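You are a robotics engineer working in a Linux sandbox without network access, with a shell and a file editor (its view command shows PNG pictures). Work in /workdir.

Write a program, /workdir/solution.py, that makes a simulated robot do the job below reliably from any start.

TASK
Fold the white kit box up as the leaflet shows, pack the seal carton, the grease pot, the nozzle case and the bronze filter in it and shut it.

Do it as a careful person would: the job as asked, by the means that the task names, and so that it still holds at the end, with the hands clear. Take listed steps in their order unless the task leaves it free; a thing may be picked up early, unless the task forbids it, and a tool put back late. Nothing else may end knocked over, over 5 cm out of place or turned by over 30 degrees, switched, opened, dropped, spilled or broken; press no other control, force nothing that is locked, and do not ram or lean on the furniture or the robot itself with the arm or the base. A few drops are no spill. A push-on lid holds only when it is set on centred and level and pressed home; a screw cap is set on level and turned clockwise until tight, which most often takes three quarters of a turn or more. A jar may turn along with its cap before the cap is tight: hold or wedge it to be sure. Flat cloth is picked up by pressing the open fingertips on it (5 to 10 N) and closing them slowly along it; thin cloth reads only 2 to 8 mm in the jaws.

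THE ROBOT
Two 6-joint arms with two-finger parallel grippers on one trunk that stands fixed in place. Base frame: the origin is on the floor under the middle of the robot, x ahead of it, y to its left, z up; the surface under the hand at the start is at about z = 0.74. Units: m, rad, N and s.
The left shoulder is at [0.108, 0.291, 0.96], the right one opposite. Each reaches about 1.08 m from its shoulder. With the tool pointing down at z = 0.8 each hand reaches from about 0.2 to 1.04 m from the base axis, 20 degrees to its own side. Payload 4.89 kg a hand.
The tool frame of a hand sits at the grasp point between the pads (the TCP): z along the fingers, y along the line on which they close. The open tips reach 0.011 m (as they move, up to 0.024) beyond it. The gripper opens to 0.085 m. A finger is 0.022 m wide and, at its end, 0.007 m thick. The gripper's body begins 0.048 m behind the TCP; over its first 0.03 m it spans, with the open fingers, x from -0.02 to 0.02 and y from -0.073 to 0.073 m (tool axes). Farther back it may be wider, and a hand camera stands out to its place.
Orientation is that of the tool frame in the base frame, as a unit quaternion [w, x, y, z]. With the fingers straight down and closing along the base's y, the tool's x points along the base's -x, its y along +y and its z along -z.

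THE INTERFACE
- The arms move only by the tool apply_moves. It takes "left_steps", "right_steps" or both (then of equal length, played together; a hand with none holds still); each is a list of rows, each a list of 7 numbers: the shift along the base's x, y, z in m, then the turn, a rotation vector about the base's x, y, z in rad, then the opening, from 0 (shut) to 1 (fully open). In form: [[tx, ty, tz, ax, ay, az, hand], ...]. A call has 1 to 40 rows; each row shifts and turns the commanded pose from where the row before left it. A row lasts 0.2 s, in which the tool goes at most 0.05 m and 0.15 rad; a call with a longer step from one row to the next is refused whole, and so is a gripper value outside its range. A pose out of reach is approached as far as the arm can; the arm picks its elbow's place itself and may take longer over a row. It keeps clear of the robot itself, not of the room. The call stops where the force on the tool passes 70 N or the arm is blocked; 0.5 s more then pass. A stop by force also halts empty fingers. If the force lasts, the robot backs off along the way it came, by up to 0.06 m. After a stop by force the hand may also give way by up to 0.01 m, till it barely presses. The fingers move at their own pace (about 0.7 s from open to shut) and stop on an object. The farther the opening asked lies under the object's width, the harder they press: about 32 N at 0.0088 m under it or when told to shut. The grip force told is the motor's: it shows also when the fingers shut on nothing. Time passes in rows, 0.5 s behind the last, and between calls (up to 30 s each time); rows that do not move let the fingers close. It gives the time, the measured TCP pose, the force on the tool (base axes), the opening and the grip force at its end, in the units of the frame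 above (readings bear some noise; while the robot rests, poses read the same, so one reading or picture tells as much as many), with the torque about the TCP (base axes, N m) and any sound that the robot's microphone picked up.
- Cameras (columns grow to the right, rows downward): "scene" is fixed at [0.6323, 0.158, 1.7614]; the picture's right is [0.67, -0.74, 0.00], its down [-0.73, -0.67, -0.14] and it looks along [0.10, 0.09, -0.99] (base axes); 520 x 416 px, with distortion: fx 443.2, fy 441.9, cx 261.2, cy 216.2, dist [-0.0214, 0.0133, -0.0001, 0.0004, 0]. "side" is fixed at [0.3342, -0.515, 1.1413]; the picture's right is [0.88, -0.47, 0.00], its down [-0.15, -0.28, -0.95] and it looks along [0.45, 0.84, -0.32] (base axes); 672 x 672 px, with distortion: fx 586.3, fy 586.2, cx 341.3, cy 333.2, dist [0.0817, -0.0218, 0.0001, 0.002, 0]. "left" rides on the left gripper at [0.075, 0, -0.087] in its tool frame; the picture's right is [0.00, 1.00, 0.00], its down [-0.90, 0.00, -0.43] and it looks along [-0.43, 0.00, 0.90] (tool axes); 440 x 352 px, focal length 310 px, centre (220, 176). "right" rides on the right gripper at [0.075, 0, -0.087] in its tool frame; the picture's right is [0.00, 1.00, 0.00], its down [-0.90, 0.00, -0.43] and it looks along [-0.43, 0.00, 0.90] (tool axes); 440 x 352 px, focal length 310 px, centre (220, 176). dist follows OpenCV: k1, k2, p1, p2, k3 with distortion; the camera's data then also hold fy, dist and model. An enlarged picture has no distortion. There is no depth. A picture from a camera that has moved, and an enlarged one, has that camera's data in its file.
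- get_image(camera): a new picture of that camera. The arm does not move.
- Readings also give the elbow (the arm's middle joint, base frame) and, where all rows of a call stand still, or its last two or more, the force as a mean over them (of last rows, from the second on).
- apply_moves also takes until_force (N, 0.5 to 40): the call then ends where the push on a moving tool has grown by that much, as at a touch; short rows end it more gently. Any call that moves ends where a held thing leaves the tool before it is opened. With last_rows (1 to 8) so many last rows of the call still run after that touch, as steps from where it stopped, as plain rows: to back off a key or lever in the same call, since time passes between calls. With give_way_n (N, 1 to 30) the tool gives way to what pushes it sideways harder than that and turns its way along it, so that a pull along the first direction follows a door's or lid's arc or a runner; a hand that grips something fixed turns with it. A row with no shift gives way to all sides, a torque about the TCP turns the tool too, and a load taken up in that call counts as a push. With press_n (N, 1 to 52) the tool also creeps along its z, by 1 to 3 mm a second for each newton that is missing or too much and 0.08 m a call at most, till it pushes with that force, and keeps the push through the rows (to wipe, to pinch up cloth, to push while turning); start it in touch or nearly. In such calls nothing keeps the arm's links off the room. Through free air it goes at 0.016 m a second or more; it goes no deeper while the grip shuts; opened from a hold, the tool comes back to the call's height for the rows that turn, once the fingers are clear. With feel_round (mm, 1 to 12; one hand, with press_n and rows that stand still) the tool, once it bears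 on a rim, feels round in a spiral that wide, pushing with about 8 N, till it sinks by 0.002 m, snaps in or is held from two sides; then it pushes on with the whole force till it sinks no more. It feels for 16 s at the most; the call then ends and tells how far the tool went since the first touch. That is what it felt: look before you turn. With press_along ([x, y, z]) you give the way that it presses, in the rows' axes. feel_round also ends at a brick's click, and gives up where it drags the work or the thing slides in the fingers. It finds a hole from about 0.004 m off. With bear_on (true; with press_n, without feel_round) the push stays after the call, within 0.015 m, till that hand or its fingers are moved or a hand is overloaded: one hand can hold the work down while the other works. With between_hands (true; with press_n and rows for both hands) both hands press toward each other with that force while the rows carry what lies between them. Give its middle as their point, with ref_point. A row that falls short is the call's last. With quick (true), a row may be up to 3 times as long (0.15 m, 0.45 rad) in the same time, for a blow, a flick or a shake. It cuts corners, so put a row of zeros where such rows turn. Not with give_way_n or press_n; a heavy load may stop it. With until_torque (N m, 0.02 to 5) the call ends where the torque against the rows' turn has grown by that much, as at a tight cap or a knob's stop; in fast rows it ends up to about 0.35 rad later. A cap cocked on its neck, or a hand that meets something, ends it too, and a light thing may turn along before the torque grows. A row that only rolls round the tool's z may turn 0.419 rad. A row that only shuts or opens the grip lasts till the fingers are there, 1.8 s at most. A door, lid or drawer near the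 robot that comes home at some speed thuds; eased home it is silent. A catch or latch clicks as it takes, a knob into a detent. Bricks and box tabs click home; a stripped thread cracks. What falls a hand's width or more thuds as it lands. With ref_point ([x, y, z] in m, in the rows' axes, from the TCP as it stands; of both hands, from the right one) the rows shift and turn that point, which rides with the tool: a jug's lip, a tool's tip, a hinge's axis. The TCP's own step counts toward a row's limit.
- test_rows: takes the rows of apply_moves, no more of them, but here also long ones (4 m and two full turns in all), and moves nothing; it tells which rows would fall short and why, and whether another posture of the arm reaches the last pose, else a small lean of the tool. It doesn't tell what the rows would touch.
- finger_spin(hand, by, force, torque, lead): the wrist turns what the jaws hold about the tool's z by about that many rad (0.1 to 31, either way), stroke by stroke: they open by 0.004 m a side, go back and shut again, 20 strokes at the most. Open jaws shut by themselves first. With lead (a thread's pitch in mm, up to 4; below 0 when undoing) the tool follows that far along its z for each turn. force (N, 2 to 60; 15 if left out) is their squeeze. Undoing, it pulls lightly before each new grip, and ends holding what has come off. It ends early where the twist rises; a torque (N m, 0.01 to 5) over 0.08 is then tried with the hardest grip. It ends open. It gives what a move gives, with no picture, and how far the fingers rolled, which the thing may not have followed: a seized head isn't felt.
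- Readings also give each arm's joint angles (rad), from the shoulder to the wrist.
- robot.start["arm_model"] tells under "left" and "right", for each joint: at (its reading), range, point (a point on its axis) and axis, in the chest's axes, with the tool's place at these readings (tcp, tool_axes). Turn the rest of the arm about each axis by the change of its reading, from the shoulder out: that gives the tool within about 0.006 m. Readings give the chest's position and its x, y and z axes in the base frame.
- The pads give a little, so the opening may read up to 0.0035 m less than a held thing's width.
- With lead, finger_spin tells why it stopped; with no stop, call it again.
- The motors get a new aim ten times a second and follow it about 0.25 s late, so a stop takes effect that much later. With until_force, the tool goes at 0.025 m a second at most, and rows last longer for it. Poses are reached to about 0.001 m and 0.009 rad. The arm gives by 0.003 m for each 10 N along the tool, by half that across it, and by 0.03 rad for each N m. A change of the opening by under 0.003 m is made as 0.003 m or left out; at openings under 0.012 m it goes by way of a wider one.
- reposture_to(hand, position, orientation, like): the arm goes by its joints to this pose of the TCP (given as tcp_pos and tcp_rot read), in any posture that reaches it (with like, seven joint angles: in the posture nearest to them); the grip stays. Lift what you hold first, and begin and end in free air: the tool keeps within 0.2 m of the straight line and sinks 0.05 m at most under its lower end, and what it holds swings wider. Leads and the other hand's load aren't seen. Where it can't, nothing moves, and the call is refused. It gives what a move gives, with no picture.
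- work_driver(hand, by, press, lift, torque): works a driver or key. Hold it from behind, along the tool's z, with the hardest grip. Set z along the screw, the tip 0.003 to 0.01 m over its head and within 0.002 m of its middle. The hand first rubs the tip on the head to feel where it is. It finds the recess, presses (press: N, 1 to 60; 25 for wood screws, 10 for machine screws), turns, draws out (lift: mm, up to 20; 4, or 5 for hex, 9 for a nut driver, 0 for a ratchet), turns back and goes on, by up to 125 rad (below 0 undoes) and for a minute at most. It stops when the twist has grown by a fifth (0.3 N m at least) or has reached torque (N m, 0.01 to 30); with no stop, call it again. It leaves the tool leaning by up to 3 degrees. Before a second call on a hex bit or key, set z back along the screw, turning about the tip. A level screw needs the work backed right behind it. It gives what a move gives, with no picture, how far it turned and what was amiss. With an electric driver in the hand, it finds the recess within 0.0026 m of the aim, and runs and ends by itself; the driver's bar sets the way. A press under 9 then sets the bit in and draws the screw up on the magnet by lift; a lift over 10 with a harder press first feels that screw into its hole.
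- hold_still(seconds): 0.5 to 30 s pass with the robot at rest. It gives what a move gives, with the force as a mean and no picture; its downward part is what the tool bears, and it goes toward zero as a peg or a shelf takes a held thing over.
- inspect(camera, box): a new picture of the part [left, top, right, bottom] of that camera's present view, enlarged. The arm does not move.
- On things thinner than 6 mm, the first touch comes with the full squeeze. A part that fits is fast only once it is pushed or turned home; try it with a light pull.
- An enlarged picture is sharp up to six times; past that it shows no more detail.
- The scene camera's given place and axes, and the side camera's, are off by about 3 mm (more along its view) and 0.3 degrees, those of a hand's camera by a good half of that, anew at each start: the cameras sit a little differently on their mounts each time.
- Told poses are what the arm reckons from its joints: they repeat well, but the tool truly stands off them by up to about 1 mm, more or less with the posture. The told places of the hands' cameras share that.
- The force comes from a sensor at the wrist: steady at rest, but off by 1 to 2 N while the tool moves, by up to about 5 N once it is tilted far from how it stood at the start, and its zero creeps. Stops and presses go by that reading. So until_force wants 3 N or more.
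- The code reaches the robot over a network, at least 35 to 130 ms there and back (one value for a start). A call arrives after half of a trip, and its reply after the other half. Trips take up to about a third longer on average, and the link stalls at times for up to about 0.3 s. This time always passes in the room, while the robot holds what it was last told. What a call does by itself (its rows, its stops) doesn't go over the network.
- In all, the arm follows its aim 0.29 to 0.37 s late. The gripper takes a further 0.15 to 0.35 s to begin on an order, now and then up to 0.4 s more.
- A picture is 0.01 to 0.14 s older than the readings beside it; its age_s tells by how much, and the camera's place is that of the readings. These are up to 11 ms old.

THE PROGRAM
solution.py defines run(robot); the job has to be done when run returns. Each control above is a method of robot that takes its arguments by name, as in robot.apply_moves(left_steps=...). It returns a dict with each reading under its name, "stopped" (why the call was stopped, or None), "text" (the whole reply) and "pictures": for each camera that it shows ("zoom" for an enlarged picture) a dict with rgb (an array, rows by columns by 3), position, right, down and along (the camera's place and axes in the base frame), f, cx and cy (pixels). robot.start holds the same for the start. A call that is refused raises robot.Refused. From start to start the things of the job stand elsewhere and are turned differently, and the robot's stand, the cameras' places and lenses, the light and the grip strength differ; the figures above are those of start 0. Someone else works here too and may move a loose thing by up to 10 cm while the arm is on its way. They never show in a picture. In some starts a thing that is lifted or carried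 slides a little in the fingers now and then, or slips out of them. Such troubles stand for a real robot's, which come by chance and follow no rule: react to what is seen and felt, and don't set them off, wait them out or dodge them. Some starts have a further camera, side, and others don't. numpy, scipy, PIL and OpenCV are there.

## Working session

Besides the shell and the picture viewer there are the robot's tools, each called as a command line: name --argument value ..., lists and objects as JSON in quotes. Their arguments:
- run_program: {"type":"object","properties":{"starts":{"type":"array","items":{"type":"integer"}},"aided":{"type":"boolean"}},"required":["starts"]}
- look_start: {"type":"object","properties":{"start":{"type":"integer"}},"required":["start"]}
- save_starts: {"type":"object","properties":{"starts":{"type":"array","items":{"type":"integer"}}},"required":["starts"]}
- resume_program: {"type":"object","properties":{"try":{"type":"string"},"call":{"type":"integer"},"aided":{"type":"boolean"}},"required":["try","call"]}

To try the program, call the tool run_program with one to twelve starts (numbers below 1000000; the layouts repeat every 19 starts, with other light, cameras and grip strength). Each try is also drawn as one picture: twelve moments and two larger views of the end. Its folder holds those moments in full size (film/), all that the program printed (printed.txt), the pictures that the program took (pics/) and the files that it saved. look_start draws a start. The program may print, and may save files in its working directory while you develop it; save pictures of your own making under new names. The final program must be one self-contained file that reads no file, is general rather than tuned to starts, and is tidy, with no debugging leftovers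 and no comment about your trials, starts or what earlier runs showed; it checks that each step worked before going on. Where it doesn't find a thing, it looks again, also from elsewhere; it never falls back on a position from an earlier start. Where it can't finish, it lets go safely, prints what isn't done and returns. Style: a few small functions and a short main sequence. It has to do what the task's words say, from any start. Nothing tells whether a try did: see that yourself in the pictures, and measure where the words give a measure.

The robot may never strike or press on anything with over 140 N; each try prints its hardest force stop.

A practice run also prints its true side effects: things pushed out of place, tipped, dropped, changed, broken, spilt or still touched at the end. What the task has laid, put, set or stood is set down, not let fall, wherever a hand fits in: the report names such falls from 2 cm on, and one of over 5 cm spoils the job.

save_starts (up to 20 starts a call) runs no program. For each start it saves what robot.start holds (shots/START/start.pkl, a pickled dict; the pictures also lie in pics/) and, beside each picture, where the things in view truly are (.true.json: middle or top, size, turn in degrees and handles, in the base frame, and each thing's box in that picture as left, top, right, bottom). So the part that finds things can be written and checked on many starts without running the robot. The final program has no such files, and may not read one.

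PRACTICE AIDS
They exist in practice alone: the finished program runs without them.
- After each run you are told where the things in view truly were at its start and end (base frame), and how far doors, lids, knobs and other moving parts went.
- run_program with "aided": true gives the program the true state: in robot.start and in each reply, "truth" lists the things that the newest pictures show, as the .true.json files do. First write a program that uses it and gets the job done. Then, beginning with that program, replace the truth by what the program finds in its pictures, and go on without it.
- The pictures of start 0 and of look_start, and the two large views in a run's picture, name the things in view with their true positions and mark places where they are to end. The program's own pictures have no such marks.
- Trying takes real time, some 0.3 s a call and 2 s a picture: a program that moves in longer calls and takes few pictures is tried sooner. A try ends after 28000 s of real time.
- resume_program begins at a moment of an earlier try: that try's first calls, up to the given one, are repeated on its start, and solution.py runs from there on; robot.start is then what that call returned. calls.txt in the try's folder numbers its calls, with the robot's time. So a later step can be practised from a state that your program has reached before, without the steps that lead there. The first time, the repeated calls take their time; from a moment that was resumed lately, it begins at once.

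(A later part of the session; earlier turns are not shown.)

run_program --starts '[3006,3007,3008,3009,3010,3011,3012,3013,3014,3015,3016,3018]'

```text
start 3006: the program ran to its end; ended at 1017 s after 445 calls; force stops 0; side effects: none; picture: runs/098_start3006/film.png
truly, at the start (base frame, m): white kit box middle [0.675, 0.186, 0.741], turned -93.0 degrees; seal carton middle [0.583, 0.409, 0.749], turned 168.0 degrees; white kit box inside top [0.677, 0.186, 0.743], turned -93.0 degrees; grease pot middle [0.53, 0.321, 0.75], turned -32.0 degrees; nozzle case middle [0.597, -0.019, 0.749], turned 96.0 degrees; bronze filter middle [0.713, -0.102, 0.751], turned -120.0 degrees; blue flush bottle middle [0.553, -0.124, 0.782], turned 22.0 degrees; green primer bottle middle [0.553, -0.182, 0.777], turned 22.0 degrees; yellow oil bottle middle [0.553, -0.24, 0.779], turned 22.0 degrees; white kit box left front ear middle [0.589, 0.299, 0.741], turned to -0.0 degrees (shut 90.0, open 0.0); white kit box inner wall middle [0.535, 0.194, 0.741], turned to 0.0 degrees (shut 90.0, open 0.0); white kit box right front ear middle [0.576, 0.083, 0.741], turned to -0.0 degrees (shut 90.0, open 0.0); white kit box wall top middle [0.559, 0.192, 0.741], turned to -0.0 degrees (shut 90.0, open 0.0); white kit box right side middle [0.669, 0.078, 0.741], turned to 0.0 degrees (shut 90.0, open 0.0); white kit box front wall middle [0.584, 0.191, 0.741], turned to -0.0 degrees (shut 90.0, open 0.0); purple threadlocker bottle middle [0.553, -0.298, 0.775], turned 22.0 degrees
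truly, at the end (base frame, m): white kit box middle [0.586, 0.161, 0.741], turned -89.0 degrees; seal carton middle [0.565, 0.197, 0.752], turned -180.0 degrees; white kit box inside top [0.587, 0.161, 0.743], turned -89.0 degrees; grease pot middle [0.621, 0.196, 0.753], turned -31.0 degrees; nozzle case middle [0.572, 0.125, 0.752], turned -1.0 degrees; bronze filter middle [0.626, 0.125, 0.754], turned -150.0 degrees; yellow oil bottle middle [0.553, -0.24, 0.779], turned 22.0 degrees; green primer bottle middle [0.553, -0.182, 0.777], turned 22.0 degrees; purple threadlocker bottle middle [0.553, -0.298, 0.775], turned 22.0 degrees; blue flush bottle middle [0.553, -0.124, 0.782], turned 22.0 degrees; white kit box left front ear middle [0.519, 0.22, 0.763], turned to 89.5 degrees (shut 90.0, open 0.0); red sealant bottle middle [0.553, -0.356, 0.775], turned 22.0 degrees; white kit box left side middle [0.585, 0.248, 0.763], turned to 89.8 degrees (shut 90.0, open 0.0); white kit box left lid wing middle [0.589, 0.242, 0.769], turned to 93.7 degrees (shut 90.0, open 0.0); white kit box wall top middle [0.519, 0.16, 0.785], turned to 90.3 degrees (shut 90.0, open 0.0); white kit box lid flap middle [0.528, 0.161, 0.768], turned to 86.7 degrees (shut 90.0, open 0.0)
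truly, parts that move: white kit box left front ear turns from 90 (shut) to 0 (open) degrees: -0 at the start, -52.1 to 167.2 on the way, 89.5 at the end; white kit box inner wall turns from 90 (shut) to 0 (open) degrees: 0 at the start, -0.2 to 108.7 on the way, 88.8 at the end; white kit box right front ear turns from 90 (shut) to 0 (open) degrees: -0 at the start, -31.1 to 169.2 on the way, 89.5 at the end; white kit box wall top turns from 90 (shut) to 0 (open) degrees: -0 at the start, -0.7 to 98 on the way, 90.3 at the end; white kit box right side turns from 90 (shut) to 0 (open) degrees: 0 at the start, 0 to 147.3 on the way, 89.4 at the end; white kit box front wall turns from 90 (shut) to 0 (open) degrees: -0 at the start, -0.1 to 90 on the way, 89.3 at the end; white kit box left side turns from 90 (shut) to 0 (open) degrees: 0 at the start, 0 to 152.5 on the way, 89.8 at the end; white kit box left back ear turns from 90 (shut) to 0 (open) degrees: 0 at the start, -52.1 to 167.3 on the way, 89.3 at the end
Trouble (pack the parts): the nozzle case is not where it was.
The box is folded, packed and shut.

start 3007: the program ran to its end; ended at 1097 s after 465 calls; force stops 0; side effects: none; picture: runs/098_start3007/film.png
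truly, at the start (base frame, m): white kit box middle [0.63, 0.208, 0.741], turned -68.0 degrees; seal carton middle [0.555, 0.422, 0.749], turned 85.0 degrees; white kit box inside top [0.631, 0.209, 0.743], turned -68.0 degrees; grease pot middle [0.678, 0.416, 0.75], turned 35.0 degrees; nozzle case middle [0.505, 0.003, 0.749], turned 152.0 degrees; bronze filter middle [0.575, -0.045, 0.751], turned -18.0 degrees; blue flush bottle middle [0.503, -0.074, 0.782], turned 22.0 degrees; white kit box right front ear middle [0.584, 0.073, 0.741], turned to -0.0 degrees (shut 90.0, open 0.0); green primer bottle middle [0.503, -0.132, 0.777], turned 22.0 degrees; white kit box right side middle [0.67, 0.108, 0.741], turned to 0.0 degrees (shut 90.0, open 0.0); white kit box inner wall middle [0.5, 0.155, 0.741], turned to 0.0 degrees (shut 90.0, open 0.0); white kit box wall top middle [0.523, 0.165, 0.741], turned to -0.0 degrees (shut 90.0, open 0.0); white kit box front wall middle [0.546, 0.174, 0.741], turned to -0.0 degrees (shut 90.0, open 0.0); yellow oil bottle middle [0.503, -0.19, 0.779], turned 22.0 degrees; black caddy middle [0.685, -0.19, 0.753], turned 0.0 degrees; white kit box right back ear middle [0.754, 0.142, 0.741], turned to 0.0 degrees (shut 90.0, open 0.0)
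truly, at the end (base frame, m): white kit box middle [0.538, 0.163, 0.741], turned -90.0 degrees; seal carton middle [0.522, 0.197, 0.752], turned -1.0 degrees; white kit box inside top [0.54, 0.163, 0.743], turned -90.0 degrees; grease pot middle [0.577, 0.198, 0.753], turned 36.0 degrees; nozzle case middle [0.527, 0.124, 0.752], turned -179.0 degrees; bronze filter middle [0.581, 0.127, 0.754], turned -47.0 degrees; yellow oil bottle middle [0.503, -0.19, 0.779], turned 22.0 degrees; purple threadlocker bottle middle [0.503, -0.248, 0.775], turned 22.0 degrees; green primer bottle middle [0.503, -0.132, 0.777], turned 22.0 degrees; red sealant bottle middle [0.503, -0.306, 0.775], turned 22.0 degrees; white kit box left front ear middle [0.473, 0.223, 0.763], turned to 89.5 degrees (shut 90.0, open 0.0); white kit box left lid wing middle [0.543, 0.245, 0.768], turned to 93.1 degrees (shut 90.0, open 0.0); blue flush bottle middle [0.503, -0.074, 0.782], turned 22.0 degrees; white kit box left side middle [0.539, 0.25, 0.763], turned to 89.8 degrees (shut 90.0, open 0.0); white kit box wall top middle [0.472, 0.164, 0.785], turned to 89.4 degrees (shut 90.0, open 0.0); white kit box lid flap middle [0.481, 0.164, 0.767], turned to 86.3 degrees (shut 90.0, open 0.0)
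truly, parts that move: white kit box right front ear turns from 90 (shut) to 0 (open) degrees: -0 at the start, -30.2 to 169.5 on the way, 89.5 at the end; white kit box right side turns from 90 (shut) to 0 (open) degrees: 0 at the start, 0 to 147.1 on the way, 89.1 at the end; white kit box inner wall turns from 90 (shut) to 0 (open) degrees: 0 at the start, 0 to 109.1 on the way, 89.6 at the end; white kit box wall top turns from 90 (shut) to 0 (open) degrees: -0 at the start, -0 to 98 on the way, 89.4 at the end; white kit box front wall turns from 90 (shut) to 0 (open) degrees: -0 at the start, -0 to 89.9 on the way, 89.3 at the end; white kit box right back ear turns from 90 (shut) to 0 (open) degrees: 0 at the start, -30.2 to 170.4 on the way, 89.3 at the end; white kit box left front ear turns from 90 (shut) to 0 (open) degrees: -0 at the start, -52.2 to 166.4 on the way, 89.5 at the end; white kit box left side turns from 90 (shut) to 0 (open) degrees: 0 at the start, 0 to 152.5 on the way, 89.8 at the end
Trouble (fold the right side up): the flap slipped off the fingers.
The box is folded, packed and shut.

start 3008: the program ran to its end; ended at 1016 s after 439 calls; force stops 0; side effects: none; picture: runs/098_start3008/film.png
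truly, at the start (base frame, m): white kit box middle [0.507, 0.195, 0.741], turned -90.0 degrees; seal carton middle [0.558, 0.423, 0.749], turned 97.0 degrees; white kit box inside top [0.509, 0.195, 0.743], turned -90.0 degrees; grease pot middle [0.456, 0.372, 0.75], turned 35.0 degrees; nozzle case middle [0.618, 0.023, 0.749], turned -130.0 degrees; bronze filter middle [0.458, 0.002, 0.751], turned -62.0 degrees; white kit box left front ear middle [0.414, 0.302, 0.741], turned to -0.0 degrees (shut 90.0, open 0.0); blue flush bottle middle [0.453, -0.074, 0.782], turned 22.0 degrees; white kit box left side middle [0.506, 0.303, 0.741], turned to 0.0 degrees (shut 90.0, open 0.0); white kit box right back ear middle [0.598, 0.088, 0.741], turned to 0.0 degrees (shut 90.0, open 0.0); white kit box right side middle [0.508, 0.087, 0.741], turned to 0.0 degrees (shut 90.0, open 0.0); green primer bottle middle [0.453, -0.132, 0.777], turned 22.0 degrees; white kit box left back ear middle [0.597, 0.304, 0.741], turned to 0.0 degrees (shut 90.0, open 0.0); white kit box right lid wing middle [0.687, 0.099, 0.741], turned to 0.0 degrees (shut 90.0, open 0.0); yellow oil bottle middle [0.453, -0.19, 0.779], turned 22.0 degrees; white kit box right front ear middle [0.415, 0.086, 0.741], turned to -0.0 degrees (shut 90.0, open 0.0)
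truly, at the end (base frame, m): white kit box middle [0.495, 0.168, 0.741], turned -93.0 degrees; seal carton middle [0.479, 0.202, 0.752], turned -2.0 degrees; white kit box inside top [0.497, 0.168, 0.743], turned -93.0 degrees; grease pot middle [0.536, 0.199, 0.753], turned 20.0 degrees; nozzle case middle [0.48, 0.13, 0.752], turned 177.0 degrees; bronze filter middle [0.537, 0.127, 0.754], turned -33.0 degrees; yellow oil bottle middle [0.453, -0.19, 0.779], turned 22.0 degrees; purple threadlocker bottle middle [0.453, -0.248, 0.775], turned 22.0 degrees; green primer bottle middle [0.453, -0.132, 0.777], turned 22.0 degrees; red sealant bottle middle [0.453, -0.306, 0.775], turned 22.0 degrees; white kit box left lid wing middle [0.504, 0.249, 0.768], turned to 93.5 degrees (shut 90.0, open 0.0); white kit box left side middle [0.499, 0.255, 0.763], turned to 89.8 degrees (shut 90.0, open 0.0); blue flush bottle middle [0.453, -0.074, 0.782], turned 22.0 degrees; white kit box left front ear middle [0.432, 0.231, 0.763], turned to 89.5 degrees (shut 90.0, open 0.0); white kit box wall top middle [0.429, 0.171, 0.785], turned to 90.4 degrees (shut 90.0, open 0.0); black caddy middle [0.635, -0.19, 0.753], turned 0.0 degrees
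truly, parts that move: white kit box left front ear turns from 90 (shut) to 0 (open) degrees: -0 at the start, -45.4 to 167.9 on the way, 89.5 at the end; white kit box left side turns from 90 (shut) to 0 (open) degrees: 0 at the start, 0 to 150.7 on the way, 89.8 at the end; white kit box right back ear turns from 90 (shut) to 0 (open) degrees: 0 at the start, -28.5 to 170.1 on the way, 89.3 at the end; white kit box right side turns from 90 (shut) to 0 (open) degrees: 0 at the start, 0 to 146.7 on the way, 89.2 at the end; white kit box left back ear turns from 90 (shut) to 0 (open) degrees: 0 at the start, -45.3 to 167.4 on the way, 89.3 at the end; white kit box right lid wing turns from 90 (shut) to 0 (open) degrees: 0 at the start, 0 to 172 on the way, 95.1 at the end; white kit box right front ear turns from 90 (shut) to 0 (open) degrees: -0 at the start, -28.5 to 170 on the way, 89.5 at the end; white kit box front wall turns from 90 (shut) to 0 (open) degrees: -0 at the start, -0 to 89.9 on the way, 89.3 at the end
The box is folded, packed and shut.

start 3009: the program ran to its end; ended at 1228 s after 520 calls; force stops 0; side effects: none; picture: runs/098_start3009/film.png
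truly, at the start (base frame, m): white kit box middle [0.647, 0.076, 0.741], turned -101.0 degrees; seal carton middle [0.645, 0.393, 0.749], turned -2.0 degrees; white kit box inside top [0.649, 0.076, 0.743], turned -101.0 degrees; grease pot middle [0.7, 0.288, 0.75], turned 132.0 degrees; nozzle case middle [0.506, -0.065, 0.749], turned -21.0 degrees; bronze filter middle [0.76, -0.071, 0.753], turned 65.0 degrees; blue flush bottle middle [0.503, -0.124, 0.782], turned 22.0 degrees; green primer bottle middle [0.503, -0.182, 0.777], turned 22.0 degrees; white kit box right side middle [0.626, -0.03, 0.741], turned to 0.0 degrees (shut 90.0, open 0.0); white kit box right back ear middle [0.714, -0.048, 0.742], turned to 0.0 degrees (shut 90.0, open 0.0); black caddy middle [0.685, -0.24, 0.753], turned 0.0 degrees; white kit box right front ear middle [0.535, -0.012, 0.741], turned to -0.0 degrees (shut 90.0, open 0.0); yellow oil bottle middle [0.503, -0.24, 0.779], turned 22.0 degrees; purple threadlocker bottle middle [0.503, -0.298, 0.775], turned 22.0 degrees; white kit box right lid wing middle [0.803, -0.055, 0.741], turned to -0.0 degrees (shut 90.0, open 0.0); white kit box back wall middle [0.736, 0.058, 0.741], turned to -0.0 degrees (shut 90.0, open 0.0)
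truly, at the end (base frame, m): white kit box middle [0.537, 0.167, 0.741], turned -91.0 degrees; seal carton middle [0.519, 0.201, 0.752], turned 0.0 degrees; white kit box inside top [0.539, 0.167, 0.743], turned -91.0 degrees; grease pot middle [0.576, 0.201, 0.753], turned 135.0 degrees; nozzle case middle [0.525, 0.127, 0.752], turned -1.0 degrees; bronze filter middle [0.578, 0.128, 0.754], turned 64.0 degrees; yellow oil bottle middle [0.503, -0.24, 0.779], turned 22.0 degrees; green primer bottle middle [0.503, -0.182, 0.777], turned 22.0 degrees; purple threadlocker bottle middle [0.503, -0.298, 0.775], turned 22.0 degrees; blue flush bottle middle [0.503, -0.124, 0.782], turned 22.0 degrees; white kit box left front ear middle [0.472, 0.227, 0.763], turned to 89.5 degrees (shut 90.0, open 0.0); white kit box left lid wing middle [0.542, 0.248, 0.769], turned to 93.7 degrees (shut 90.0, open 0.0); white kit box left side middle [0.538, 0.254, 0.763], turned to 89.2 degrees (shut 90.0, open 0.0); red sealant bottle middle [0.503, -0.356, 0.775], turned 22.0 degrees; white kit box wall top middle [0.471, 0.167, 0.785], turned to 87.8 degrees (shut 90.0, open 0.0); white kit box lid flap middle [0.479, 0.167, 0.768], turned to 86.6 degrees (shut 90.0, open 0.0)
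truly, parts that move: white kit box right side turns from 90 (shut) to 0 (open) degrees: 0 at the start, 0 to 146.7 on the way, 89.1 at the end; white kit box right back ear turns from 90 (shut) to 0 (open) degrees: 0 at the start, -28.4 to 170.5 on the way, 89.3 at the end; white kit box right front ear turns from 90 (shut) to 0 (open) degrees: -0 at the start, -28.5 to 169.6 on the way, 89.5 at the end; white kit box right lid wing turns from 90 (shut) to 0 (open) degrees: -0 at the start, -0 to 172 on the way, 94.6 at the end; white kit box back wall turns from 90 (shut) to 0 (open) degrees: -0 at the start, -0.2 to 90.6 on the way, 87 at the end; white kit box left front ear turns from 90 (shut) to 0 (open) degrees: 0 at the start, -48.1 to 167.4 on the way, 89.5 at the end; white kit box inner wall turns from 90 (shut) to 0 (open) degrees: 0 at the start, 0 to 108.3 on the way, 91.3 at the end; white kit box wall top turns from 90 (shut) to 0 (open) degrees: 0 at the start, -0.1 to 91 on the way, 87.8 at the end
Trouble (set the parts aside): stopped in row 7 (left hand): the held thing left the tool; the commanded pose is now the measured one.
Trouble (set the parts aside): stopped in row 23 (left hand): the held thing left the tool; the commanded pose is now the measured one.
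Trouble (set the parts aside): stopped in row 28 (left hand): the held thing left the tool; the commanded pose is now the measured one.
Trouble (set the parts aside): the nozzle case is not where it was.
Trouble (pack the parts): stopped in row 9 (left hand): the held thing left the tool; the commanded pose is now the measured one.
The box is folded, packed and shut.

start 3010: the program ran to its end; ended at 1106 s after 456 calls; force stops 0; side effects: none; picture: runs/098_start3010/film.png
truly, at the start (base frame, m): white kit box middle [0.683, 0.107, 0.741], turned -107.0 degrees; seal carton middle [0.654, 0.416, 0.749], turned -110.0 degrees; white kit box inside top [0.685, 0.107, 0.743], turned -107.0 degrees; grease pot middle [0.752, 0.343, 0.75], turned 106.0 degrees; nozzle case middle [0.579, -0.064, 0.749], turned -173.0 degrees; bronze filter middle [0.759, -0.074, 0.751], turned -104.0 degrees; blue flush bottle middle [0.503, -0.124, 0.782], turned 22.0 degrees; green primer bottle middle [0.503, -0.182, 0.777], turned 22.0 degrees; white kit box right front ear middle [0.563, 0.031, 0.741], turned to -0.0 degrees (shut 90.0, open 0.0); white kit box left front ear middle [0.626, 0.238, 0.741], turned to -0.0 degrees (shut 90.0, open 0.0); white kit box right side middle [0.651, 0.004, 0.741], turned to 0.0 degrees (shut 90.0, open 0.0); yellow oil bottle middle [0.503, -0.24, 0.779], turned 22.0 degrees; white kit box right back ear middle [0.738, -0.022, 0.741], turned to 0.0 degrees (shut 90.0, open 0.0); black caddy middle [0.685, -0.24, 0.753], turned 0.0 degrees; white kit box left side middle [0.714, 0.211, 0.741], turned to 0.0 degrees (shut 90.0, open 0.0); white kit box inner wall middle [0.549, 0.148, 0.741], turned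 to 0.0 degrees (shut 90.0, open 0.0)
truly, at the end (base frame, m): white kit box middle [0.535, 0.164, 0.741], turned -90.0 degrees; seal carton middle [0.518, 0.198, 0.752], turned 179.0 degrees; white kit box inside top [0.536, 0.164, 0.743], turned -90.0 degrees; grease pot middle [0.575, 0.197, 0.753], turned 107.0 degrees; nozzle case middle [0.521, 0.127, 0.752], turned 179.0 degrees; bronze filter middle [0.578, 0.127, 0.754], turned -60.0 degrees; yellow oil bottle middle [0.503, -0.24, 0.779], turned 22.0 degrees; green primer bottle middle [0.503, -0.182, 0.777], turned 22.0 degrees; purple threadlocker bottle middle [0.503, -0.298, 0.775], turned 22.0 degrees; blue flush bottle middle [0.503, -0.124, 0.782], turned 22.0 degrees; white kit box left front ear middle [0.469, 0.224, 0.763], turned to 89.5 degrees (shut 90.0, open 0.0); white kit box left lid wing middle [0.54, 0.245, 0.768], turned to 93.3 degrees (shut 90.0, open 0.0); white kit box left side middle [0.535, 0.251, 0.763], turned to 89.2 degrees (shut 90.0, open 0.0); red sealant bottle middle [0.503, -0.356, 0.775], turned 22.0 degrees; white kit box wall top middle [0.469, 0.165, 0.785], turned to 86.6 degrees (shut 90.0, open 0.0); white kit box lid flap middle [0.477, 0.165, 0.766], turned to 86.2 degrees (shut 90.0, open 0.0)
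truly, parts that move: white kit box right front ear turns from 90 (shut) to 0 (open) degrees: -0 at the start, -40.5 to 167.8 on the way, 89.5 at the end; white kit box left front ear turns from 90 (shut) to 0 (open) degrees: -0 at the start, -45.6 to 168.3 on the way, 89.5 at the end; white kit box right side turns from 90 (shut) to 0 (open) degrees: 0 at the start, 0 to 149.4 on the way, 89.2 at the end; white kit box right back ear turns from 90 (shut) to 0 (open) degrees: 0 at the start, -40.4 to 168.9 on the way, 89.3 at the end; white kit box left side turns from 90 (shut) to 0 (open) degrees: 0 at the start, 0 to 150.7 on the way, 89.2 at the end; white kit box inner wall turns from 90 (shut) to 0 (open) degrees: 0 at the start, -0.2 to 110.1 on the way, 92.4 at the end; white kit box wall top turns from 90 (shut) to 0 (open) degrees: -0 at the start, -0.6 to 86.9 on the way, 86.6 at the end; white kit box front wall turns from 90 (shut) to 0 (open) degrees: -0 at the start, -0.1 to 90 on the way, 89.3 at the end
Trouble (set the parts aside): stopped in row 29 (left hand): the held thing left the tool; the commanded pose is now the measured one.
Trouble (set the parts aside): the bronze filter is not where it was.
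The box is folded, packed and shut.

start 3011: the program ran to its end; ended at 1083 s after 446 calls; force stops 0; side effects: none; picture: runs/098_start3011/film.png
truly, at the start (base frame, m): white kit box middle [0.632, 0.184, 0.741], turned -74.0 degrees; seal carton middle [0.645, 0.409, 0.749], turned 7.0 degrees; white kit box inside top [0.634, 0.185, 0.743], turned -74.0 degrees; grease pot middle [0.538, 0.413, 0.75], turned 145.0 degrees; nozzle case middle [0.69, -0.025, 0.749], turned -8.0 degrees; bronze filter middle [0.48, 0.005, 0.751], turned -107.0 degrees; blue flush bottle middle [0.503, -0.074, 0.782], turned 22.0 degrees; white kit box right front ear middle [0.574, 0.055, 0.741], turned to -0.0 degrees (shut 90.0, open 0.0); white kit box right side middle [0.663, 0.081, 0.741], turned to 0.0 degrees (shut 90.0, open 0.0); green primer bottle middle [0.503, -0.132, 0.777], turned 22.0 degrees; white kit box front wall middle [0.545, 0.159, 0.741], turned to -0.0 degrees (shut 90.0, open 0.0); white kit box wall top middle [0.522, 0.152, 0.741], turned to -0.0 degrees (shut 90.0, open 0.0); yellow oil bottle middle [0.503, -0.19, 0.779], turned 22.0 degrees; white kit box inner wall middle [0.498, 0.145, 0.741], turned to 0.0 degrees (shut 90.0, open 0.0); white kit box right back ear middle [0.749, 0.106, 0.741], turned to 0.0 degrees (shut 90.0, open 0.0); black caddy middle [0.685, -0.19, 0.753], turned 0.0 degrees
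truly, at the end (base frame, m): white kit box middle [0.535, 0.166, 0.741], turned -91.0 degrees; seal carton middle [0.516, 0.202, 0.752], turned -1.0 degrees; white kit box inside top [0.536, 0.166, 0.743], turned -91.0 degrees; grease pot middle [0.573, 0.198, 0.753], turned 143.0 degrees; nozzle case middle [0.521, 0.127, 0.752], turned 179.0 degrees; bronze filter middle [0.576, 0.127, 0.754], turned -107.0 degrees; yellow oil bottle middle [0.503, -0.19, 0.779], turned 22.0 degrees; purple threadlocker bottle middle [0.503, -0.248, 0.775], turned 22.0 degrees; green primer bottle middle [0.503, -0.132, 0.777], turned 22.0 degrees; red sealant bottle middle [0.503, -0.306, 0.775], turned 22.0 degrees; white kit box left front ear middle [0.47, 0.227, 0.763], turned to 89.5 degrees (shut 90.0, open 0.0); white kit box left lid wing middle [0.541, 0.247, 0.768], turned to 93.7 degrees (shut 90.0, open 0.0); white kit box left side middle [0.536, 0.253, 0.763], turned to 89.8 degrees (shut 90.0, open 0.0); blue flush bottle middle [0.503, -0.074, 0.782], turned 22.0 degrees; white kit box wall top middle [0.469, 0.167, 0.785], turned to 89.4 degrees (shut 90.0, open 0.0); white kit box lid flap middle [0.477, 0.167, 0.767], turned to 86.5 degrees (shut 90.0, open 0.0)
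truly, parts that move: white kit box right front ear turns from 90 (shut) to 0 (open) degrees: -0 at the start, -28.3 to 170.5 on the way, 89.5 at the end; white kit box right side turns from 90 (shut) to 0 (open) degrees: 0 at the start, 0 to 146.7 on the way, 89.1 at the end; white kit box front wall turns from 90 (shut) to 0 (open) degrees: -0 at the start, -0.1 to 90 on the way, 89.3 at the end; white kit box wall top turns from 90 (shut) to 0 (open) degrees: -0 at the start, -0.1 to 97.9 on the way, 89.4 at the end; white kit box inner wall turns from 90 (shut) to 0 (open) degrees: 0 at the start, 0 to 108.5 on the way, 89.6 at the end; white kit box right back ear turns from 90 (shut) to 0 (open) degrees: 0 at the start, -28.3 to 171.1 on the way, 89.3 at the end; white kit box left front ear turns from 90 (shut) to 0 (open) degrees: -0 at the start, -54.1 to 167.7 on the way, 89.5 at the end; white kit box left side turns from 90 (shut) to 0 (open) degrees: 0 at the start, 0 to 153.1 on the way, 89.8 at the end
The box is folded, packed and shut.

start 3012: the program ran to its end; ended at 1034 s after 434 calls; force stops 0; side effects: none; picture: runs/098_start3012/film.png
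truly, at the start (base frame, m): white kit box middle [0.595, 0.221, 0.741], turned -111.0 degrees; seal carton middle [0.552, 0.472, 0.749], turned 57.0 degrees; white kit box inside top [0.597, 0.22, 0.743], turned -111.0 degrees; grease pot middle [0.425, 0.298, 0.75], turned -54.0 degrees; nozzle case middle [0.675, 0.017, 0.749], turned 176.0 degrees; bronze filter middle [0.473, 0.016, 0.751], turned -85.0 degrees; blue flush bottle middle [0.453, -0.074, 0.782], turned 22.0 degrees; white kit box right side middle [0.556, 0.12, 0.741], turned to 0.0 degrees (shut 90.0, open 0.0); white kit box right back ear middle [0.64, 0.088, 0.741], turned to 0.0 degrees (shut 90.0, open 0.0); green primer bottle middle [0.453, -0.132, 0.777], turned 22.0 degrees; white kit box left front ear middle [0.548, 0.355, 0.741], turned to -0.0 degrees (shut 90.0, open 0.0); white kit box right front ear middle [0.47, 0.154, 0.741], turned to -0.0 degrees (shut 90.0, open 0.0); white kit box right lid wing middle [0.727, 0.065, 0.741], turned to 0.0 degrees (shut 90.0, open 0.0); yellow oil bottle middle [0.453, -0.19, 0.779], turned 22.0 degrees; black caddy middle [0.635, -0.19, 0.753], turned 0.0 degrees; white kit box left side middle [0.634, 0.322, 0.741], turned to 0.0 degrees (shut 90.0, open 0.0)
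truly, at the end (base frame, m): white kit box middle [0.497, 0.161, 0.741], turned -90.0 degrees; seal carton middle [0.475, 0.195, 0.752], turned 0.0 degrees; white kit box inside top [0.498, 0.161, 0.743], turned -90.0 degrees; grease pot middle [0.536, 0.195, 0.753], turned -53.0 degrees; nozzle case middle [0.484, 0.124, 0.752], turned 180.0 degrees; bronze filter middle [0.538, 0.125, 0.754], turned -56.0 degrees; yellow oil bottle middle [0.453, -0.19, 0.779], turned 22.0 degrees; purple threadlocker bottle middle [0.453, -0.248, 0.775], turned 22.0 degrees; green primer bottle middle [0.453, -0.132, 0.777], turned 22.0 degrees; red sealant bottle middle [0.453, -0.306, 0.775], turned 22.0 degrees; white kit box left lid wing middle [0.502, 0.242, 0.768], turned to 93.6 degrees (shut 90.0, open 0.0); white kit box left side middle [0.497, 0.248, 0.763], turned to 89.8 degrees (shut 90.0, open 0.0); blue flush bottle middle [0.453, -0.074, 0.782], turned 22.0 degrees; white kit box left front ear middle [0.431, 0.221, 0.763], turned to 89.5 degrees (shut 90.0, open 0.0); black caddy middle [0.635, -0.19, 0.753], turned 0.0 degrees; white kit box wall top middle [0.431, 0.162, 0.785], turned to 89.7 degrees (shut 90.0, open 0.0)
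truly, parts that move: white kit box right side turns from 90 (shut) to 0 (open) degrees: 0 at the start, 0 to 146.7 on the way, 89.1 at the end; white kit box right back ear turns from 90 (shut) to 0 (open) degrees: 0 at the start, -28.7 to 166.9 on the way, 89.3 at the end; white kit box left front ear turns from 90 (shut) to 0 (open) degrees: -0 at the start, -47.5 to 169.1 on the way, 89.5 at the end; white kit box right front ear turns from 90 (shut) to 0 (open) degrees: -0 at the start, -28.7 to 167.9 on the way, 89.5 at the end; white kit box right lid wing turns from 90 (shut) to 0 (open) degrees: 0 at the start, 0 to 172 on the way, 94.9 at the end; white kit box left side turns from 90 (shut) to 0 (open) degrees: 0 at the start, 0 to 151.2 on the way, 89.8 at the end; white kit box inner wall turns from 90 (shut) to 0 (open) degrees: 0 at the start, -0.3 to 108.1 on the way, 89.4 at the end; white kit box wall top turns from 90 (shut) to 0 (open) degrees: -0 at the start, -0.6 to 97.6 on the way, 89.7 at the end
The box is folded, packed and shut.

start 3013: the program ran to its end; ended at 1114 s after 477 calls; force stops 0; side effects: none; picture: runs/098_start3013/film.png
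truly, at the start (base frame, m): white kit box middle [0.597, 0.115, 0.741], turned -112.0 degrees; seal carton middle [0.728, 0.293, 0.749], turned -79.0 degrees; white kit box inside top [0.598, 0.114, 0.743], turned -112.0 degrees; grease pot middle [0.54, 0.336, 0.75], turned 171.0 degrees; nozzle case middle [0.592, -0.083, 0.749], turned 5.0 degrees; bronze filter middle [0.717, -0.048, 0.754], turned -162.0 degrees; blue flush bottle middle [0.503, -0.124, 0.782], turned 22.0 degrees; white kit box left front ear middle [0.55, 0.25, 0.741], turned to -0.0 degrees (shut 90.0, open 0.0); green primer bottle middle [0.503, -0.182, 0.777], turned 22.0 degrees; white kit box left side middle [0.637, 0.215, 0.741], turned to 0.0 degrees (shut 90.0, open 0.0); yellow oil bottle middle [0.503, -0.24, 0.779], turned 22.0 degrees; white kit box left back ear middle [0.72, 0.182, 0.741], turned to 0.0 degrees (shut 90.0, open 0.0); purple threadlocker bottle middle [0.503, -0.298, 0.775], turned 22.0 degrees; white kit box right side middle [0.557, 0.014, 0.741], turned to 0.0 degrees (shut 90.0, open 0.0); white kit box right back ear middle [0.64, -0.019, 0.742], turned to 0.0 degrees (shut 90.0, open 0.0); black caddy middle [0.685, -0.24, 0.753], turned 0.0 degrees
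truly, at the end (base frame, m): white kit box middle [0.536, 0.164, 0.741], turned -91.0 degrees; seal carton middle [0.518, 0.198, 0.752], turned 179.0 degrees; white kit box inside top [0.537, 0.164, 0.743], turned -91.0 degrees; grease pot middle [0.573, 0.2, 0.753], turned 170.0 degrees; nozzle case middle [0.522, 0.126, 0.752], turned 179.0 degrees; bronze filter middle [0.577, 0.127, 0.754], turned -141.0 degrees; yellow oil bottle middle [0.503, -0.24, 0.779], turned 22.0 degrees; green primer bottle middle [0.503, -0.182, 0.777], turned 22.0 degrees; purple threadlocker bottle middle [0.503, -0.298, 0.775], turned 22.0 degrees; blue flush bottle middle [0.503, -0.124, 0.782], turned 22.0 degrees; white kit box left front ear middle [0.471, 0.224, 0.763], turned to 89.5 degrees (shut 90.0, open 0.0); red sealant bottle middle [0.503, -0.356, 0.775], turned 22.0 degrees; white kit box left lid wing middle [0.541, 0.245, 0.768], turned to 93.5 degrees (shut 90.0, open 0.0); white kit box left side middle [0.537, 0.251, 0.763], turned to 89.8 degrees (shut 90.0, open 0.0); white kit box wall top middle [0.47, 0.165, 0.785], turned to 89.9 degrees (shut 90.0, open 0.0); white kit box lid flap middle [0.478, 0.165, 0.767], turned to 86.2 degrees (shut 90.0, open 0.0)
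truly, parts that move: white kit box left front ear turns from 90 (shut) to 0 (open) degrees: -0 at the start, -48.4 to 169.9 on the way, 89.5 at the end; white kit box left side turns from 90 (shut) to 0 (open) degrees: 0 at the start, 0 to 151.5 on the way, 89.8 at the end; white kit box left back ear turns from 90 (shut) to 0 (open) degrees: 0 at the start, -48.3 to 167.5 on the way, 89.3 at the end; white kit box right side turns from 90 (shut) to 0 (open) degrees: 0 at the start, 0 to 147.7 on the way, 89.2 at the end; white kit box right back ear turns from 90 (shut) to 0 (open) degrees: 0 at the start, -33.2 to 170.2 on the way, 89.3 at the end; white kit box inner wall turns from 90 (shut) to 0 (open) degrees: -0 at the start, -0 to 108.1 on the way, 89.2 at the end; white kit box wall top turns from 90 (shut) to 0 (open) degrees: -0 at the start, -0.3 to 96.8 on the way, 89.9 at the end; white kit box front wall turns from 90 (shut) to 0 (open) degrees: -0 at the start, -0.1 to 89.9 on the way, 89.3 at the end
Trouble (pack the parts): stopped in row 12 (left hand): the held thing left the tool; the commanded pose is now the measured one.
Trouble (pack the parts): stopped in row 5 (left hand): the held thing left the tool; the commanded pose is now the measured one.
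The box is folded, packed and shut.

start 3014: the program ran to its end; ended at 1030 s after 433 calls; force stops 0; side effects: none; picture: runs/098_start3014/film.png
truly, at the start (base frame, m): white kit box middle [0.605, 0.115, 0.742], turned -83.0 degrees; seal carton middle [0.507, 0.319, 0.749], turned -40.0 degrees; white kit box inside top [0.607, 0.115, 0.743], turned -83.0 degrees; grease pot middle [0.563, 0.433, 0.75], turned 145.0 degrees; nozzle case middle [0.623, -0.034, 0.749], turned 20.0 degrees; bronze filter middle [0.437, 0.051, 0.753], turned -130.0 degrees; blue flush bottle middle [0.453, -0.074, 0.782], turned 22.0 degrees; white kit box right front ear middle [0.526, -0.003, 0.742], turned to -0.0 degrees (shut 90.0, open 0.0); white kit box right side middle [0.618, 0.008, 0.742], turned to 0.0 degrees (shut 90.0, open 0.0); green primer bottle middle [0.453, -0.132, 0.777], turned 22.0 degrees; white kit box left front ear middle [0.501, 0.211, 0.742], turned to -0.0 degrees (shut 90.0, open 0.0); yellow oil bottle middle [0.453, -0.19, 0.779], turned 22.0 degrees; white kit box front wall middle [0.515, 0.104, 0.742], turned to -0.0 degrees (shut 90.0, open 0.0); black caddy middle [0.635, -0.19, 0.753], turned 0.0 degrees; white kit box wall top middle [0.491, 0.102, 0.742], turned to -0.0 degrees (shut 90.0, open 0.0); white kit box left side middle [0.593, 0.223, 0.742], turned to -0.0 degrees (shut 90.0, open 0.0)
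truly, at the end (base frame, m): white kit box middle [0.496, 0.167, 0.741], turned -91.0 degrees; seal carton middle [0.476, 0.201, 0.752], turned 0.0 degrees; white kit box inside top [0.498, 0.167, 0.743], turned -91.0 degrees; grease pot middle [0.531, 0.201, 0.753], turned 100.0 degrees; nozzle case middle [0.479, 0.13, 0.752], turned 179.0 degrees; bronze filter middle [0.537, 0.127, 0.754], turned -135.0 degrees; yellow oil bottle middle [0.453, -0.19, 0.779], turned 22.0 degrees; purple threadlocker bottle middle [0.453, -0.248, 0.775], turned 22.0 degrees; green primer bottle middle [0.453, -0.132, 0.777], turned 22.0 degrees; red sealant bottle middle [0.453, -0.306, 0.775], turned 22.0 degrees; white kit box left lid wing middle [0.502, 0.248, 0.769], turned to 93.5 degrees (shut 90.0, open 0.0); white kit box left side middle [0.498, 0.253, 0.763], turned to 89.8 degrees (shut 90.0, open 0.0); blue flush bottle middle [0.453, -0.074, 0.782], turned 22.0 degrees; white kit box left front ear middle [0.431, 0.227, 0.763], turned to 89.5 degrees (shut 90.0, open 0.0); white kit box wall top middle [0.43, 0.168, 0.785], turned to 89.7 degrees (shut 90.0, open 0.0); black caddy middle [0.635, -0.19, 0.753], turned 0.0 degrees
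truly, parts that move: white kit box right front ear turns from 90 (shut) to 0 (open) degrees: -0 at the start, -32.6 to 169.8 on the way, 89.5 at the end; white kit box right side turns from 90 (shut) to 0 (open) degrees: 0 at the start, 0 to 147.6 on the way, 89.1 at the end; white kit box left front ear turns from 90 (shut) to 0 (open) degrees: -0 at the start, -50.9 to 169 on the way, 89.5 at the end; white kit box front wall turns from 90 (shut) to 0 (open) degrees: -0 at the start, -0.1 to 90 on the way, 89.3 at the end; white kit box wall top turns from 90 (shut) to 0 (open) degrees: -0 at the start, -0.4 to 96.3 on the way, 89.7 at the end; white kit box left side turns from 90 (shut) to 0 (open) degrees: -0 at the start, -0.1 to 152.2 on the way, 89.8 at the end; white kit box inner wall turns from 90 (shut) to 0 (open) degrees: -0 at the start, -0 to 107.9 on the way, 89.3 at the end; white kit box left back ear turns from 90 (shut) to 0 (open) degrees: 0 at the start, -50.8 to 167.4 on the way, 89.3 at the end
The box is folded, packed and shut.

start 3015: the program ran to its end; ended at 1123 s after 469 calls; force stops 0; side effects: none; picture: runs/098_start3015/film.png
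truly, at the start (base frame, m): white kit box middle [0.837, 0.146, 0.742], turned 71.0 degrees; seal carton middle [0.692, 0.394, 0.749], turned 32.0 degrees; white kit box inside top [0.835, 0.147, 0.743], turned 71.0 degrees; grease pot middle [0.901, 0.353, 0.75], turned 134.0 degrees; nozzle case middle [0.683, -0.038, 0.749], turned 120.0 degrees; bronze filter middle [0.792, -0.012, 0.751], turned 145.0 degrees; blue flush bottle middle [0.603, -0.124, 0.782], turned 22.0 degrees; green primer bottle middle [0.603, -0.182, 0.777], turned 22.0 degrees; white kit box lid flap middle [0.594, 0.23, 0.741], turned to 0.0 degrees (shut 90.0, open 0.0); yellow oil bottle middle [0.603, -0.24, 0.779], turned 22.0 degrees; white kit box right lid wing middle [0.7, 0.297, 0.741], turned to 0.0 degrees (shut 90.0, open 0.0); purple threadlocker bottle middle [0.603, -0.298, 0.775], turned 22.0 degrees; white kit box lid middle [0.67, 0.204, 0.741], turned to 0.0 degrees (shut 90.0, open 0.0); black caddy middle [0.785, -0.24, 0.753], turned 0.0 degrees; red sealant bottle middle [0.603, -0.356, 0.775], turned 22.0 degrees; white kit box left lid wing middle [0.636, 0.112, 0.741], turned to 0.0 degrees (shut 90.0, open 0.0)
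truly, at the end (base frame, m): white kit box middle [0.637, 0.157, 0.741], turned -89.0 degrees; seal carton middle [0.618, 0.191, 0.752], turned 1.0 degrees; white kit box inside top [0.639, 0.157, 0.743], turned -89.0 degrees; grease pot middle [0.675, 0.192, 0.753], turned 137.0 degrees; nozzle case middle [0.625, 0.119, 0.752], turned 1.0 degrees; bronze filter middle [0.682, 0.12, 0.754], turned 147.0 degrees; yellow oil bottle middle [0.603, -0.24, 0.779], turned 22.0 degrees; green primer bottle middle [0.603, -0.182, 0.777], turned 22.0 degrees; purple threadlocker bottle middle [0.603, -0.298, 0.775], turned 22.0 degrees; blue flush bottle middle [0.603, -0.124, 0.782], turned 22.0 degrees; white kit box left front ear middle [0.57, 0.215, 0.763], turned to 89.5 degrees (shut 90.0, open 0.0); red sealant bottle middle [0.603, -0.356, 0.775], turned 22.0 degrees; white kit box wall top middle [0.571, 0.155, 0.785], turned to 88.0 degrees (shut 90.0, open 0.0); white kit box left side middle [0.635, 0.244, 0.763], turned to 89.2 degrees (shut 90.0, open 0.0); white kit box left lid wing middle [0.639, 0.238, 0.769], turned to 93.4 degrees (shut 90.0, open 0.0); white kit box front wall middle [0.568, 0.155, 0.763], turned to 89.3 degrees (shut 90.0, open 0.0)
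truly, parts that move: white kit box lid flap turns from 90 (shut) to 0 (open) degrees: 0 at the start, 0 to 113.2 on the way, 87.3 at the end; white kit box right lid wing turns from 90 (shut) to 0 (open) degrees: 0 at the start, 0 to 172 on the way, 96.1 at the end; white kit box lid turns from 90 (shut) to 0 (open) degrees: 0 at the start, -14.6 to 92.2 on the way, 92.2 at the end; white kit box left lid wing turns from 90 (shut) to 0 (open) degrees: 0 at the start, 0 to 172 on the way, 93.4 at the end; white kit box left back ear turns from 90 (shut) to 0 (open) degrees: 0 at the start, -41 to 168.4 on the way, 89.3 at the end; white kit box right back ear turns from 90 (shut) to 0 (open) degrees: 0 at the start, -27.9 to 171.1 on the way, 89.4 at the end; white kit box back wall turns from 90 (shut) to 0 (open) degrees: -0 at the start, -0.2 to 90.6 on the way, 87.5 at the end; white kit box right side turns from 90 (shut) to 0 (open) degrees: -0 at the start, -0 to 146.5 on the way, 89 at the end
The box is folded, packed and shut.

start 3016: the program ran to its end; ended at 480 s after 225 calls; force stops 0; side effects: none; picture: runs/098_start3016/film.png
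truly, at the start (base frame, m): white kit box middle [0.707, 0.187, 0.741], turned -93.0 degrees; seal carton middle [0.729, 0.395, 0.749], turned 36.0 degrees; white kit box inside top [0.709, 0.187, 0.743], turned -93.0 degrees; grease pot middle [0.558, 0.447, 0.75], turned -159.0 degrees; nozzle case middle [0.54, 0.001, 0.749], turned -64.0 degrees; bronze filter middle [0.595, -0.074, 0.751], turned -8.0 degrees; blue flush bottle middle [0.553, -0.124, 0.782], turned 22.0 degrees; white kit box left front ear middle [0.621, 0.3, 0.741], turned to -0.0 degrees (shut 90.0, open 0.0); white kit box right front ear middle [0.608, 0.085, 0.741], turned to -0.0 degrees (shut 90.0, open 0.0); green primer bottle middle [0.553, -0.182, 0.777], turned 22.0 degrees; white kit box right side middle [0.701, 0.079, 0.741], turned to 0.0 degrees (shut 90.0, open 0.0); yellow oil bottle middle [0.553, -0.24, 0.779], turned 22.0 degrees; white kit box left side middle [0.713, 0.295, 0.741], turned to 0.0 degrees (shut 90.0, open 0.0); white kit box inner wall middle [0.567, 0.195, 0.741], turned to 0.0 degrees (shut 90.0, open 0.0); white kit box wall top middle [0.592, 0.194, 0.741], turned to -0.0 degrees (shut 90.0, open 0.0); white kit box front wall middle [0.616, 0.192, 0.741], turned to -0.0 degrees (shut 90.0, open 0.0)
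truly, at the end (base frame, m): white kit box middle [0.58, 0.161, 0.741], turned -91.0 degrees; seal carton middle [0.729, 0.395, 0.749], turned 36.0 degrees; white kit box inside top [0.582, 0.161, 0.743], turned -91.0 degrees; grease pot middle [0.558, 0.447, 0.75], turned -159.0 degrees; nozzle case middle [0.633, 0.41, 0.749], turned -90.0 degrees; bronze filter middle [0.825, 0.411, 0.751], turned 37.0 degrees; yellow oil bottle middle [0.553, -0.24, 0.779], turned 22.0 degrees; green primer bottle middle [0.553, -0.182, 0.777], turned 22.0 degrees; white kit box left front ear middle [0.49, 0.259, 0.763], turned to -22.1 degrees (shut 90.0, open 0.0); purple threadlocker bottle middle [0.553, -0.298, 0.775], turned 22.0 degrees; blue flush bottle middle [0.553, -0.124, 0.782], turned 22.0 degrees; red sealant bottle middle [0.553, -0.356, 0.775], turned 22.0 degrees; white kit box left side middle [0.581, 0.248, 0.763], turned to 89.1 degrees (shut 90.0, open 0.0); white kit box inner wall middle [0.44, 0.163, 0.742], turned to -0.0 degrees (shut 90.0, open 0.0); white kit box wall top middle [0.465, 0.162, 0.742], turned to -0.0 degrees (shut 90.0, open 0.0); white kit box front wall middle [0.49, 0.162, 0.742], turned to 0.1 degrees (shut 90.0, open 0.0)
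truly, parts that move: white kit box left front ear turns from 90 (shut) to 0 (open) degrees: -0 at the start, -44.6 to 0.3 on the way, -22.1 at the end; white kit box right front ear turns from 90 (shut) to 0 (open) degrees: -0 at the start, -32 to 0.7 on the way, -14.8 at the end; white kit box right side turns from 90 (shut) to 0 (open) degrees: 0 at the start, -0.1 to 147.5 on the way, 87.4 at the end; white kit box left side turns from 90 (shut) to 0 (open) degrees: 0 at the start, 0 to 150.5 on the way, 89.1 at the end; white kit box inner wall turns from 90 (shut) to 0 (open) degrees: 0 at the start, 0 to 0 on the way, -0 at the end; white kit box wall top turns from 90 (shut) to 0 (open) degrees: -0 at the start, -0 to -0 on the way, -0 at the end; white kit box front wall turns from 90 (shut) to 0 (open) degrees: -0 at the start, -0 to 0.2 on the way, 0.1 at the end; white kit box left back ear turns from 90 (shut) to 0 (open) degrees: 0 at the start, -44.6 to 1.3 on the way, -22.1 at the end
Trouble (fold the right ears in): the box does not look as it should.
Trouble (fold the right ears in): the box does not look as it should.
Trouble (fold the right ears in): the box does not look as it should.
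Trouble (fold the right ears in): the box does not look as it should.
Trouble (fold the right ears in): the box does not look as it should.
Not done: fold the right ears in, and all that follows it.

start 3018: the program ran to its end; ended at 1181 s after 502 calls; force stops 0; side effects: none; picture: runs/098_start3018/film.png
truly, at the start (base frame, m): white kit box middle [0.658, 0.165, 0.741], turned -81.0 degrees; seal carton middle [0.609, 0.364, 0.749], turned 140.0 degrees; white kit box inside top [0.659, 0.165, 0.743], turned -81.0 degrees; grease pot middle [0.787, 0.354, 0.75], turned 123.0 degrees; nozzle case middle [0.74, -0.039, 0.749], turned -138.0 degrees; bronze filter middle [0.874, -0.071, 0.751], turned 142.0 degrees; blue flush bottle middle [0.603, -0.124, 0.782], turned 22.0 degrees; green primer bottle middle [0.603, -0.182, 0.777], turned 22.0 degrees; yellow oil bottle middle [0.603, -0.24, 0.779], turned 22.0 degrees; white kit box right front ear middle [0.583, 0.043, 0.741], turned to -0.0 degrees (shut 90.0, open 0.0); purple threadlocker bottle middle [0.603, -0.298, 0.775], turned 22.0 degrees; white kit box right side middle [0.675, 0.058, 0.741], turned to 0.0 degrees (shut 90.0, open 0.0); white kit box left back ear middle [0.729, 0.286, 0.741], turned to 0.0 degrees (shut 90.0, open 0.0); white kit box left side middle [0.64, 0.271, 0.741], turned to 0.0 degrees (shut 90.0, open 0.0); black caddy middle [0.785, -0.24, 0.753], turned 0.0 degrees; white kit box inner wall middle [0.519, 0.142, 0.741], turned to -0.0 degrees (shut 90.0, open 0.0)
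truly, at the end (base frame, m): white kit box middle [0.638, 0.164, 0.741], turned -89.0 degrees; seal carton middle [0.621, 0.198, 0.752], turned -179.0 degrees; white kit box inside top [0.639, 0.164, 0.743], turned -89.0 degrees; grease pot middle [0.674, 0.198, 0.753], turned 122.0 degrees; nozzle case middle [0.625, 0.126, 0.752], turned -179.0 degrees; bronze filter middle [0.679, 0.126, 0.754], turned -98.0 degrees; yellow oil bottle middle [0.603, -0.24, 0.779], turned 22.0 degrees; green primer bottle middle [0.603, -0.182, 0.777], turned 22.0 degrees; purple threadlocker bottle middle [0.603, -0.298, 0.775], turned 22.0 degrees; blue flush bottle middle [0.603, -0.124, 0.782], turned 22.0 degrees; white kit box left front ear middle [0.571, 0.223, 0.763], turned to 89.5 degrees (shut 90.0, open 0.0); red sealant bottle middle [0.603, -0.356, 0.775], turned 22.0 degrees; white kit box wall top middle [0.572, 0.164, 0.785], turned to 87.9 degrees (shut 90.0, open 0.0); white kit box left side middle [0.637, 0.251, 0.763], turned to 89.7 degrees (shut 90.0, open 0.0); white kit box left lid wing middle [0.641, 0.246, 0.769], turned to 93.1 degrees (shut 90.0, open 0.0); white kit box front wall middle [0.568, 0.164, 0.763], turned to 89.3 degrees (shut 90.0, open 0.0)
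truly, parts that move: white kit box right front ear turns from 90 (shut) to 0 (open) degrees: -0 at the start, -27.9 to 170 on the way, 89.5 at the end; white kit box right side turns from 90 (shut) to 0 (open) degrees: 0 at the start, 0 to 146.3 on the way, 89 at the end; white kit box left back ear turns from 90 (shut) to 0 (open) degrees: 0 at the start, -46.7 to 167.4 on the way, 89.4 at the end; white kit box left side turns from 90 (shut) to 0 (open) degrees: 0 at the start, 0 to 151 on the way, 89.7 at the end; white kit box inner wall turns from 90 (shut) to 0 (open) degrees: -0 at the start, -0.5 to 108.4 on the way, 91.1 at the end; white kit box left front ear turns from 90 (shut) to 0 (open) degrees: -0 at the start, -46.8 to 166.4 on the way, 89.5 at the end; white kit box wall top turns from 90 (shut) to 0 (open) degrees: -0 at the start, -1 to 97.4 on the way, 87.9 at the end; white kit box front wall turns from 90 (shut) to 0 (open) degrees: -0 at the start, -0.1 to 90 on the way, 89.3 at the end
Trouble (fold the right wing up): the flap slipped off the fingers.
Trouble (pack the parts): the bronze filter is not where it was.
Trouble (pack the parts): a pose is out of reach.
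Trouble (pack the parts): a pose is out of reach.
The box is folded, packed and shut.
```

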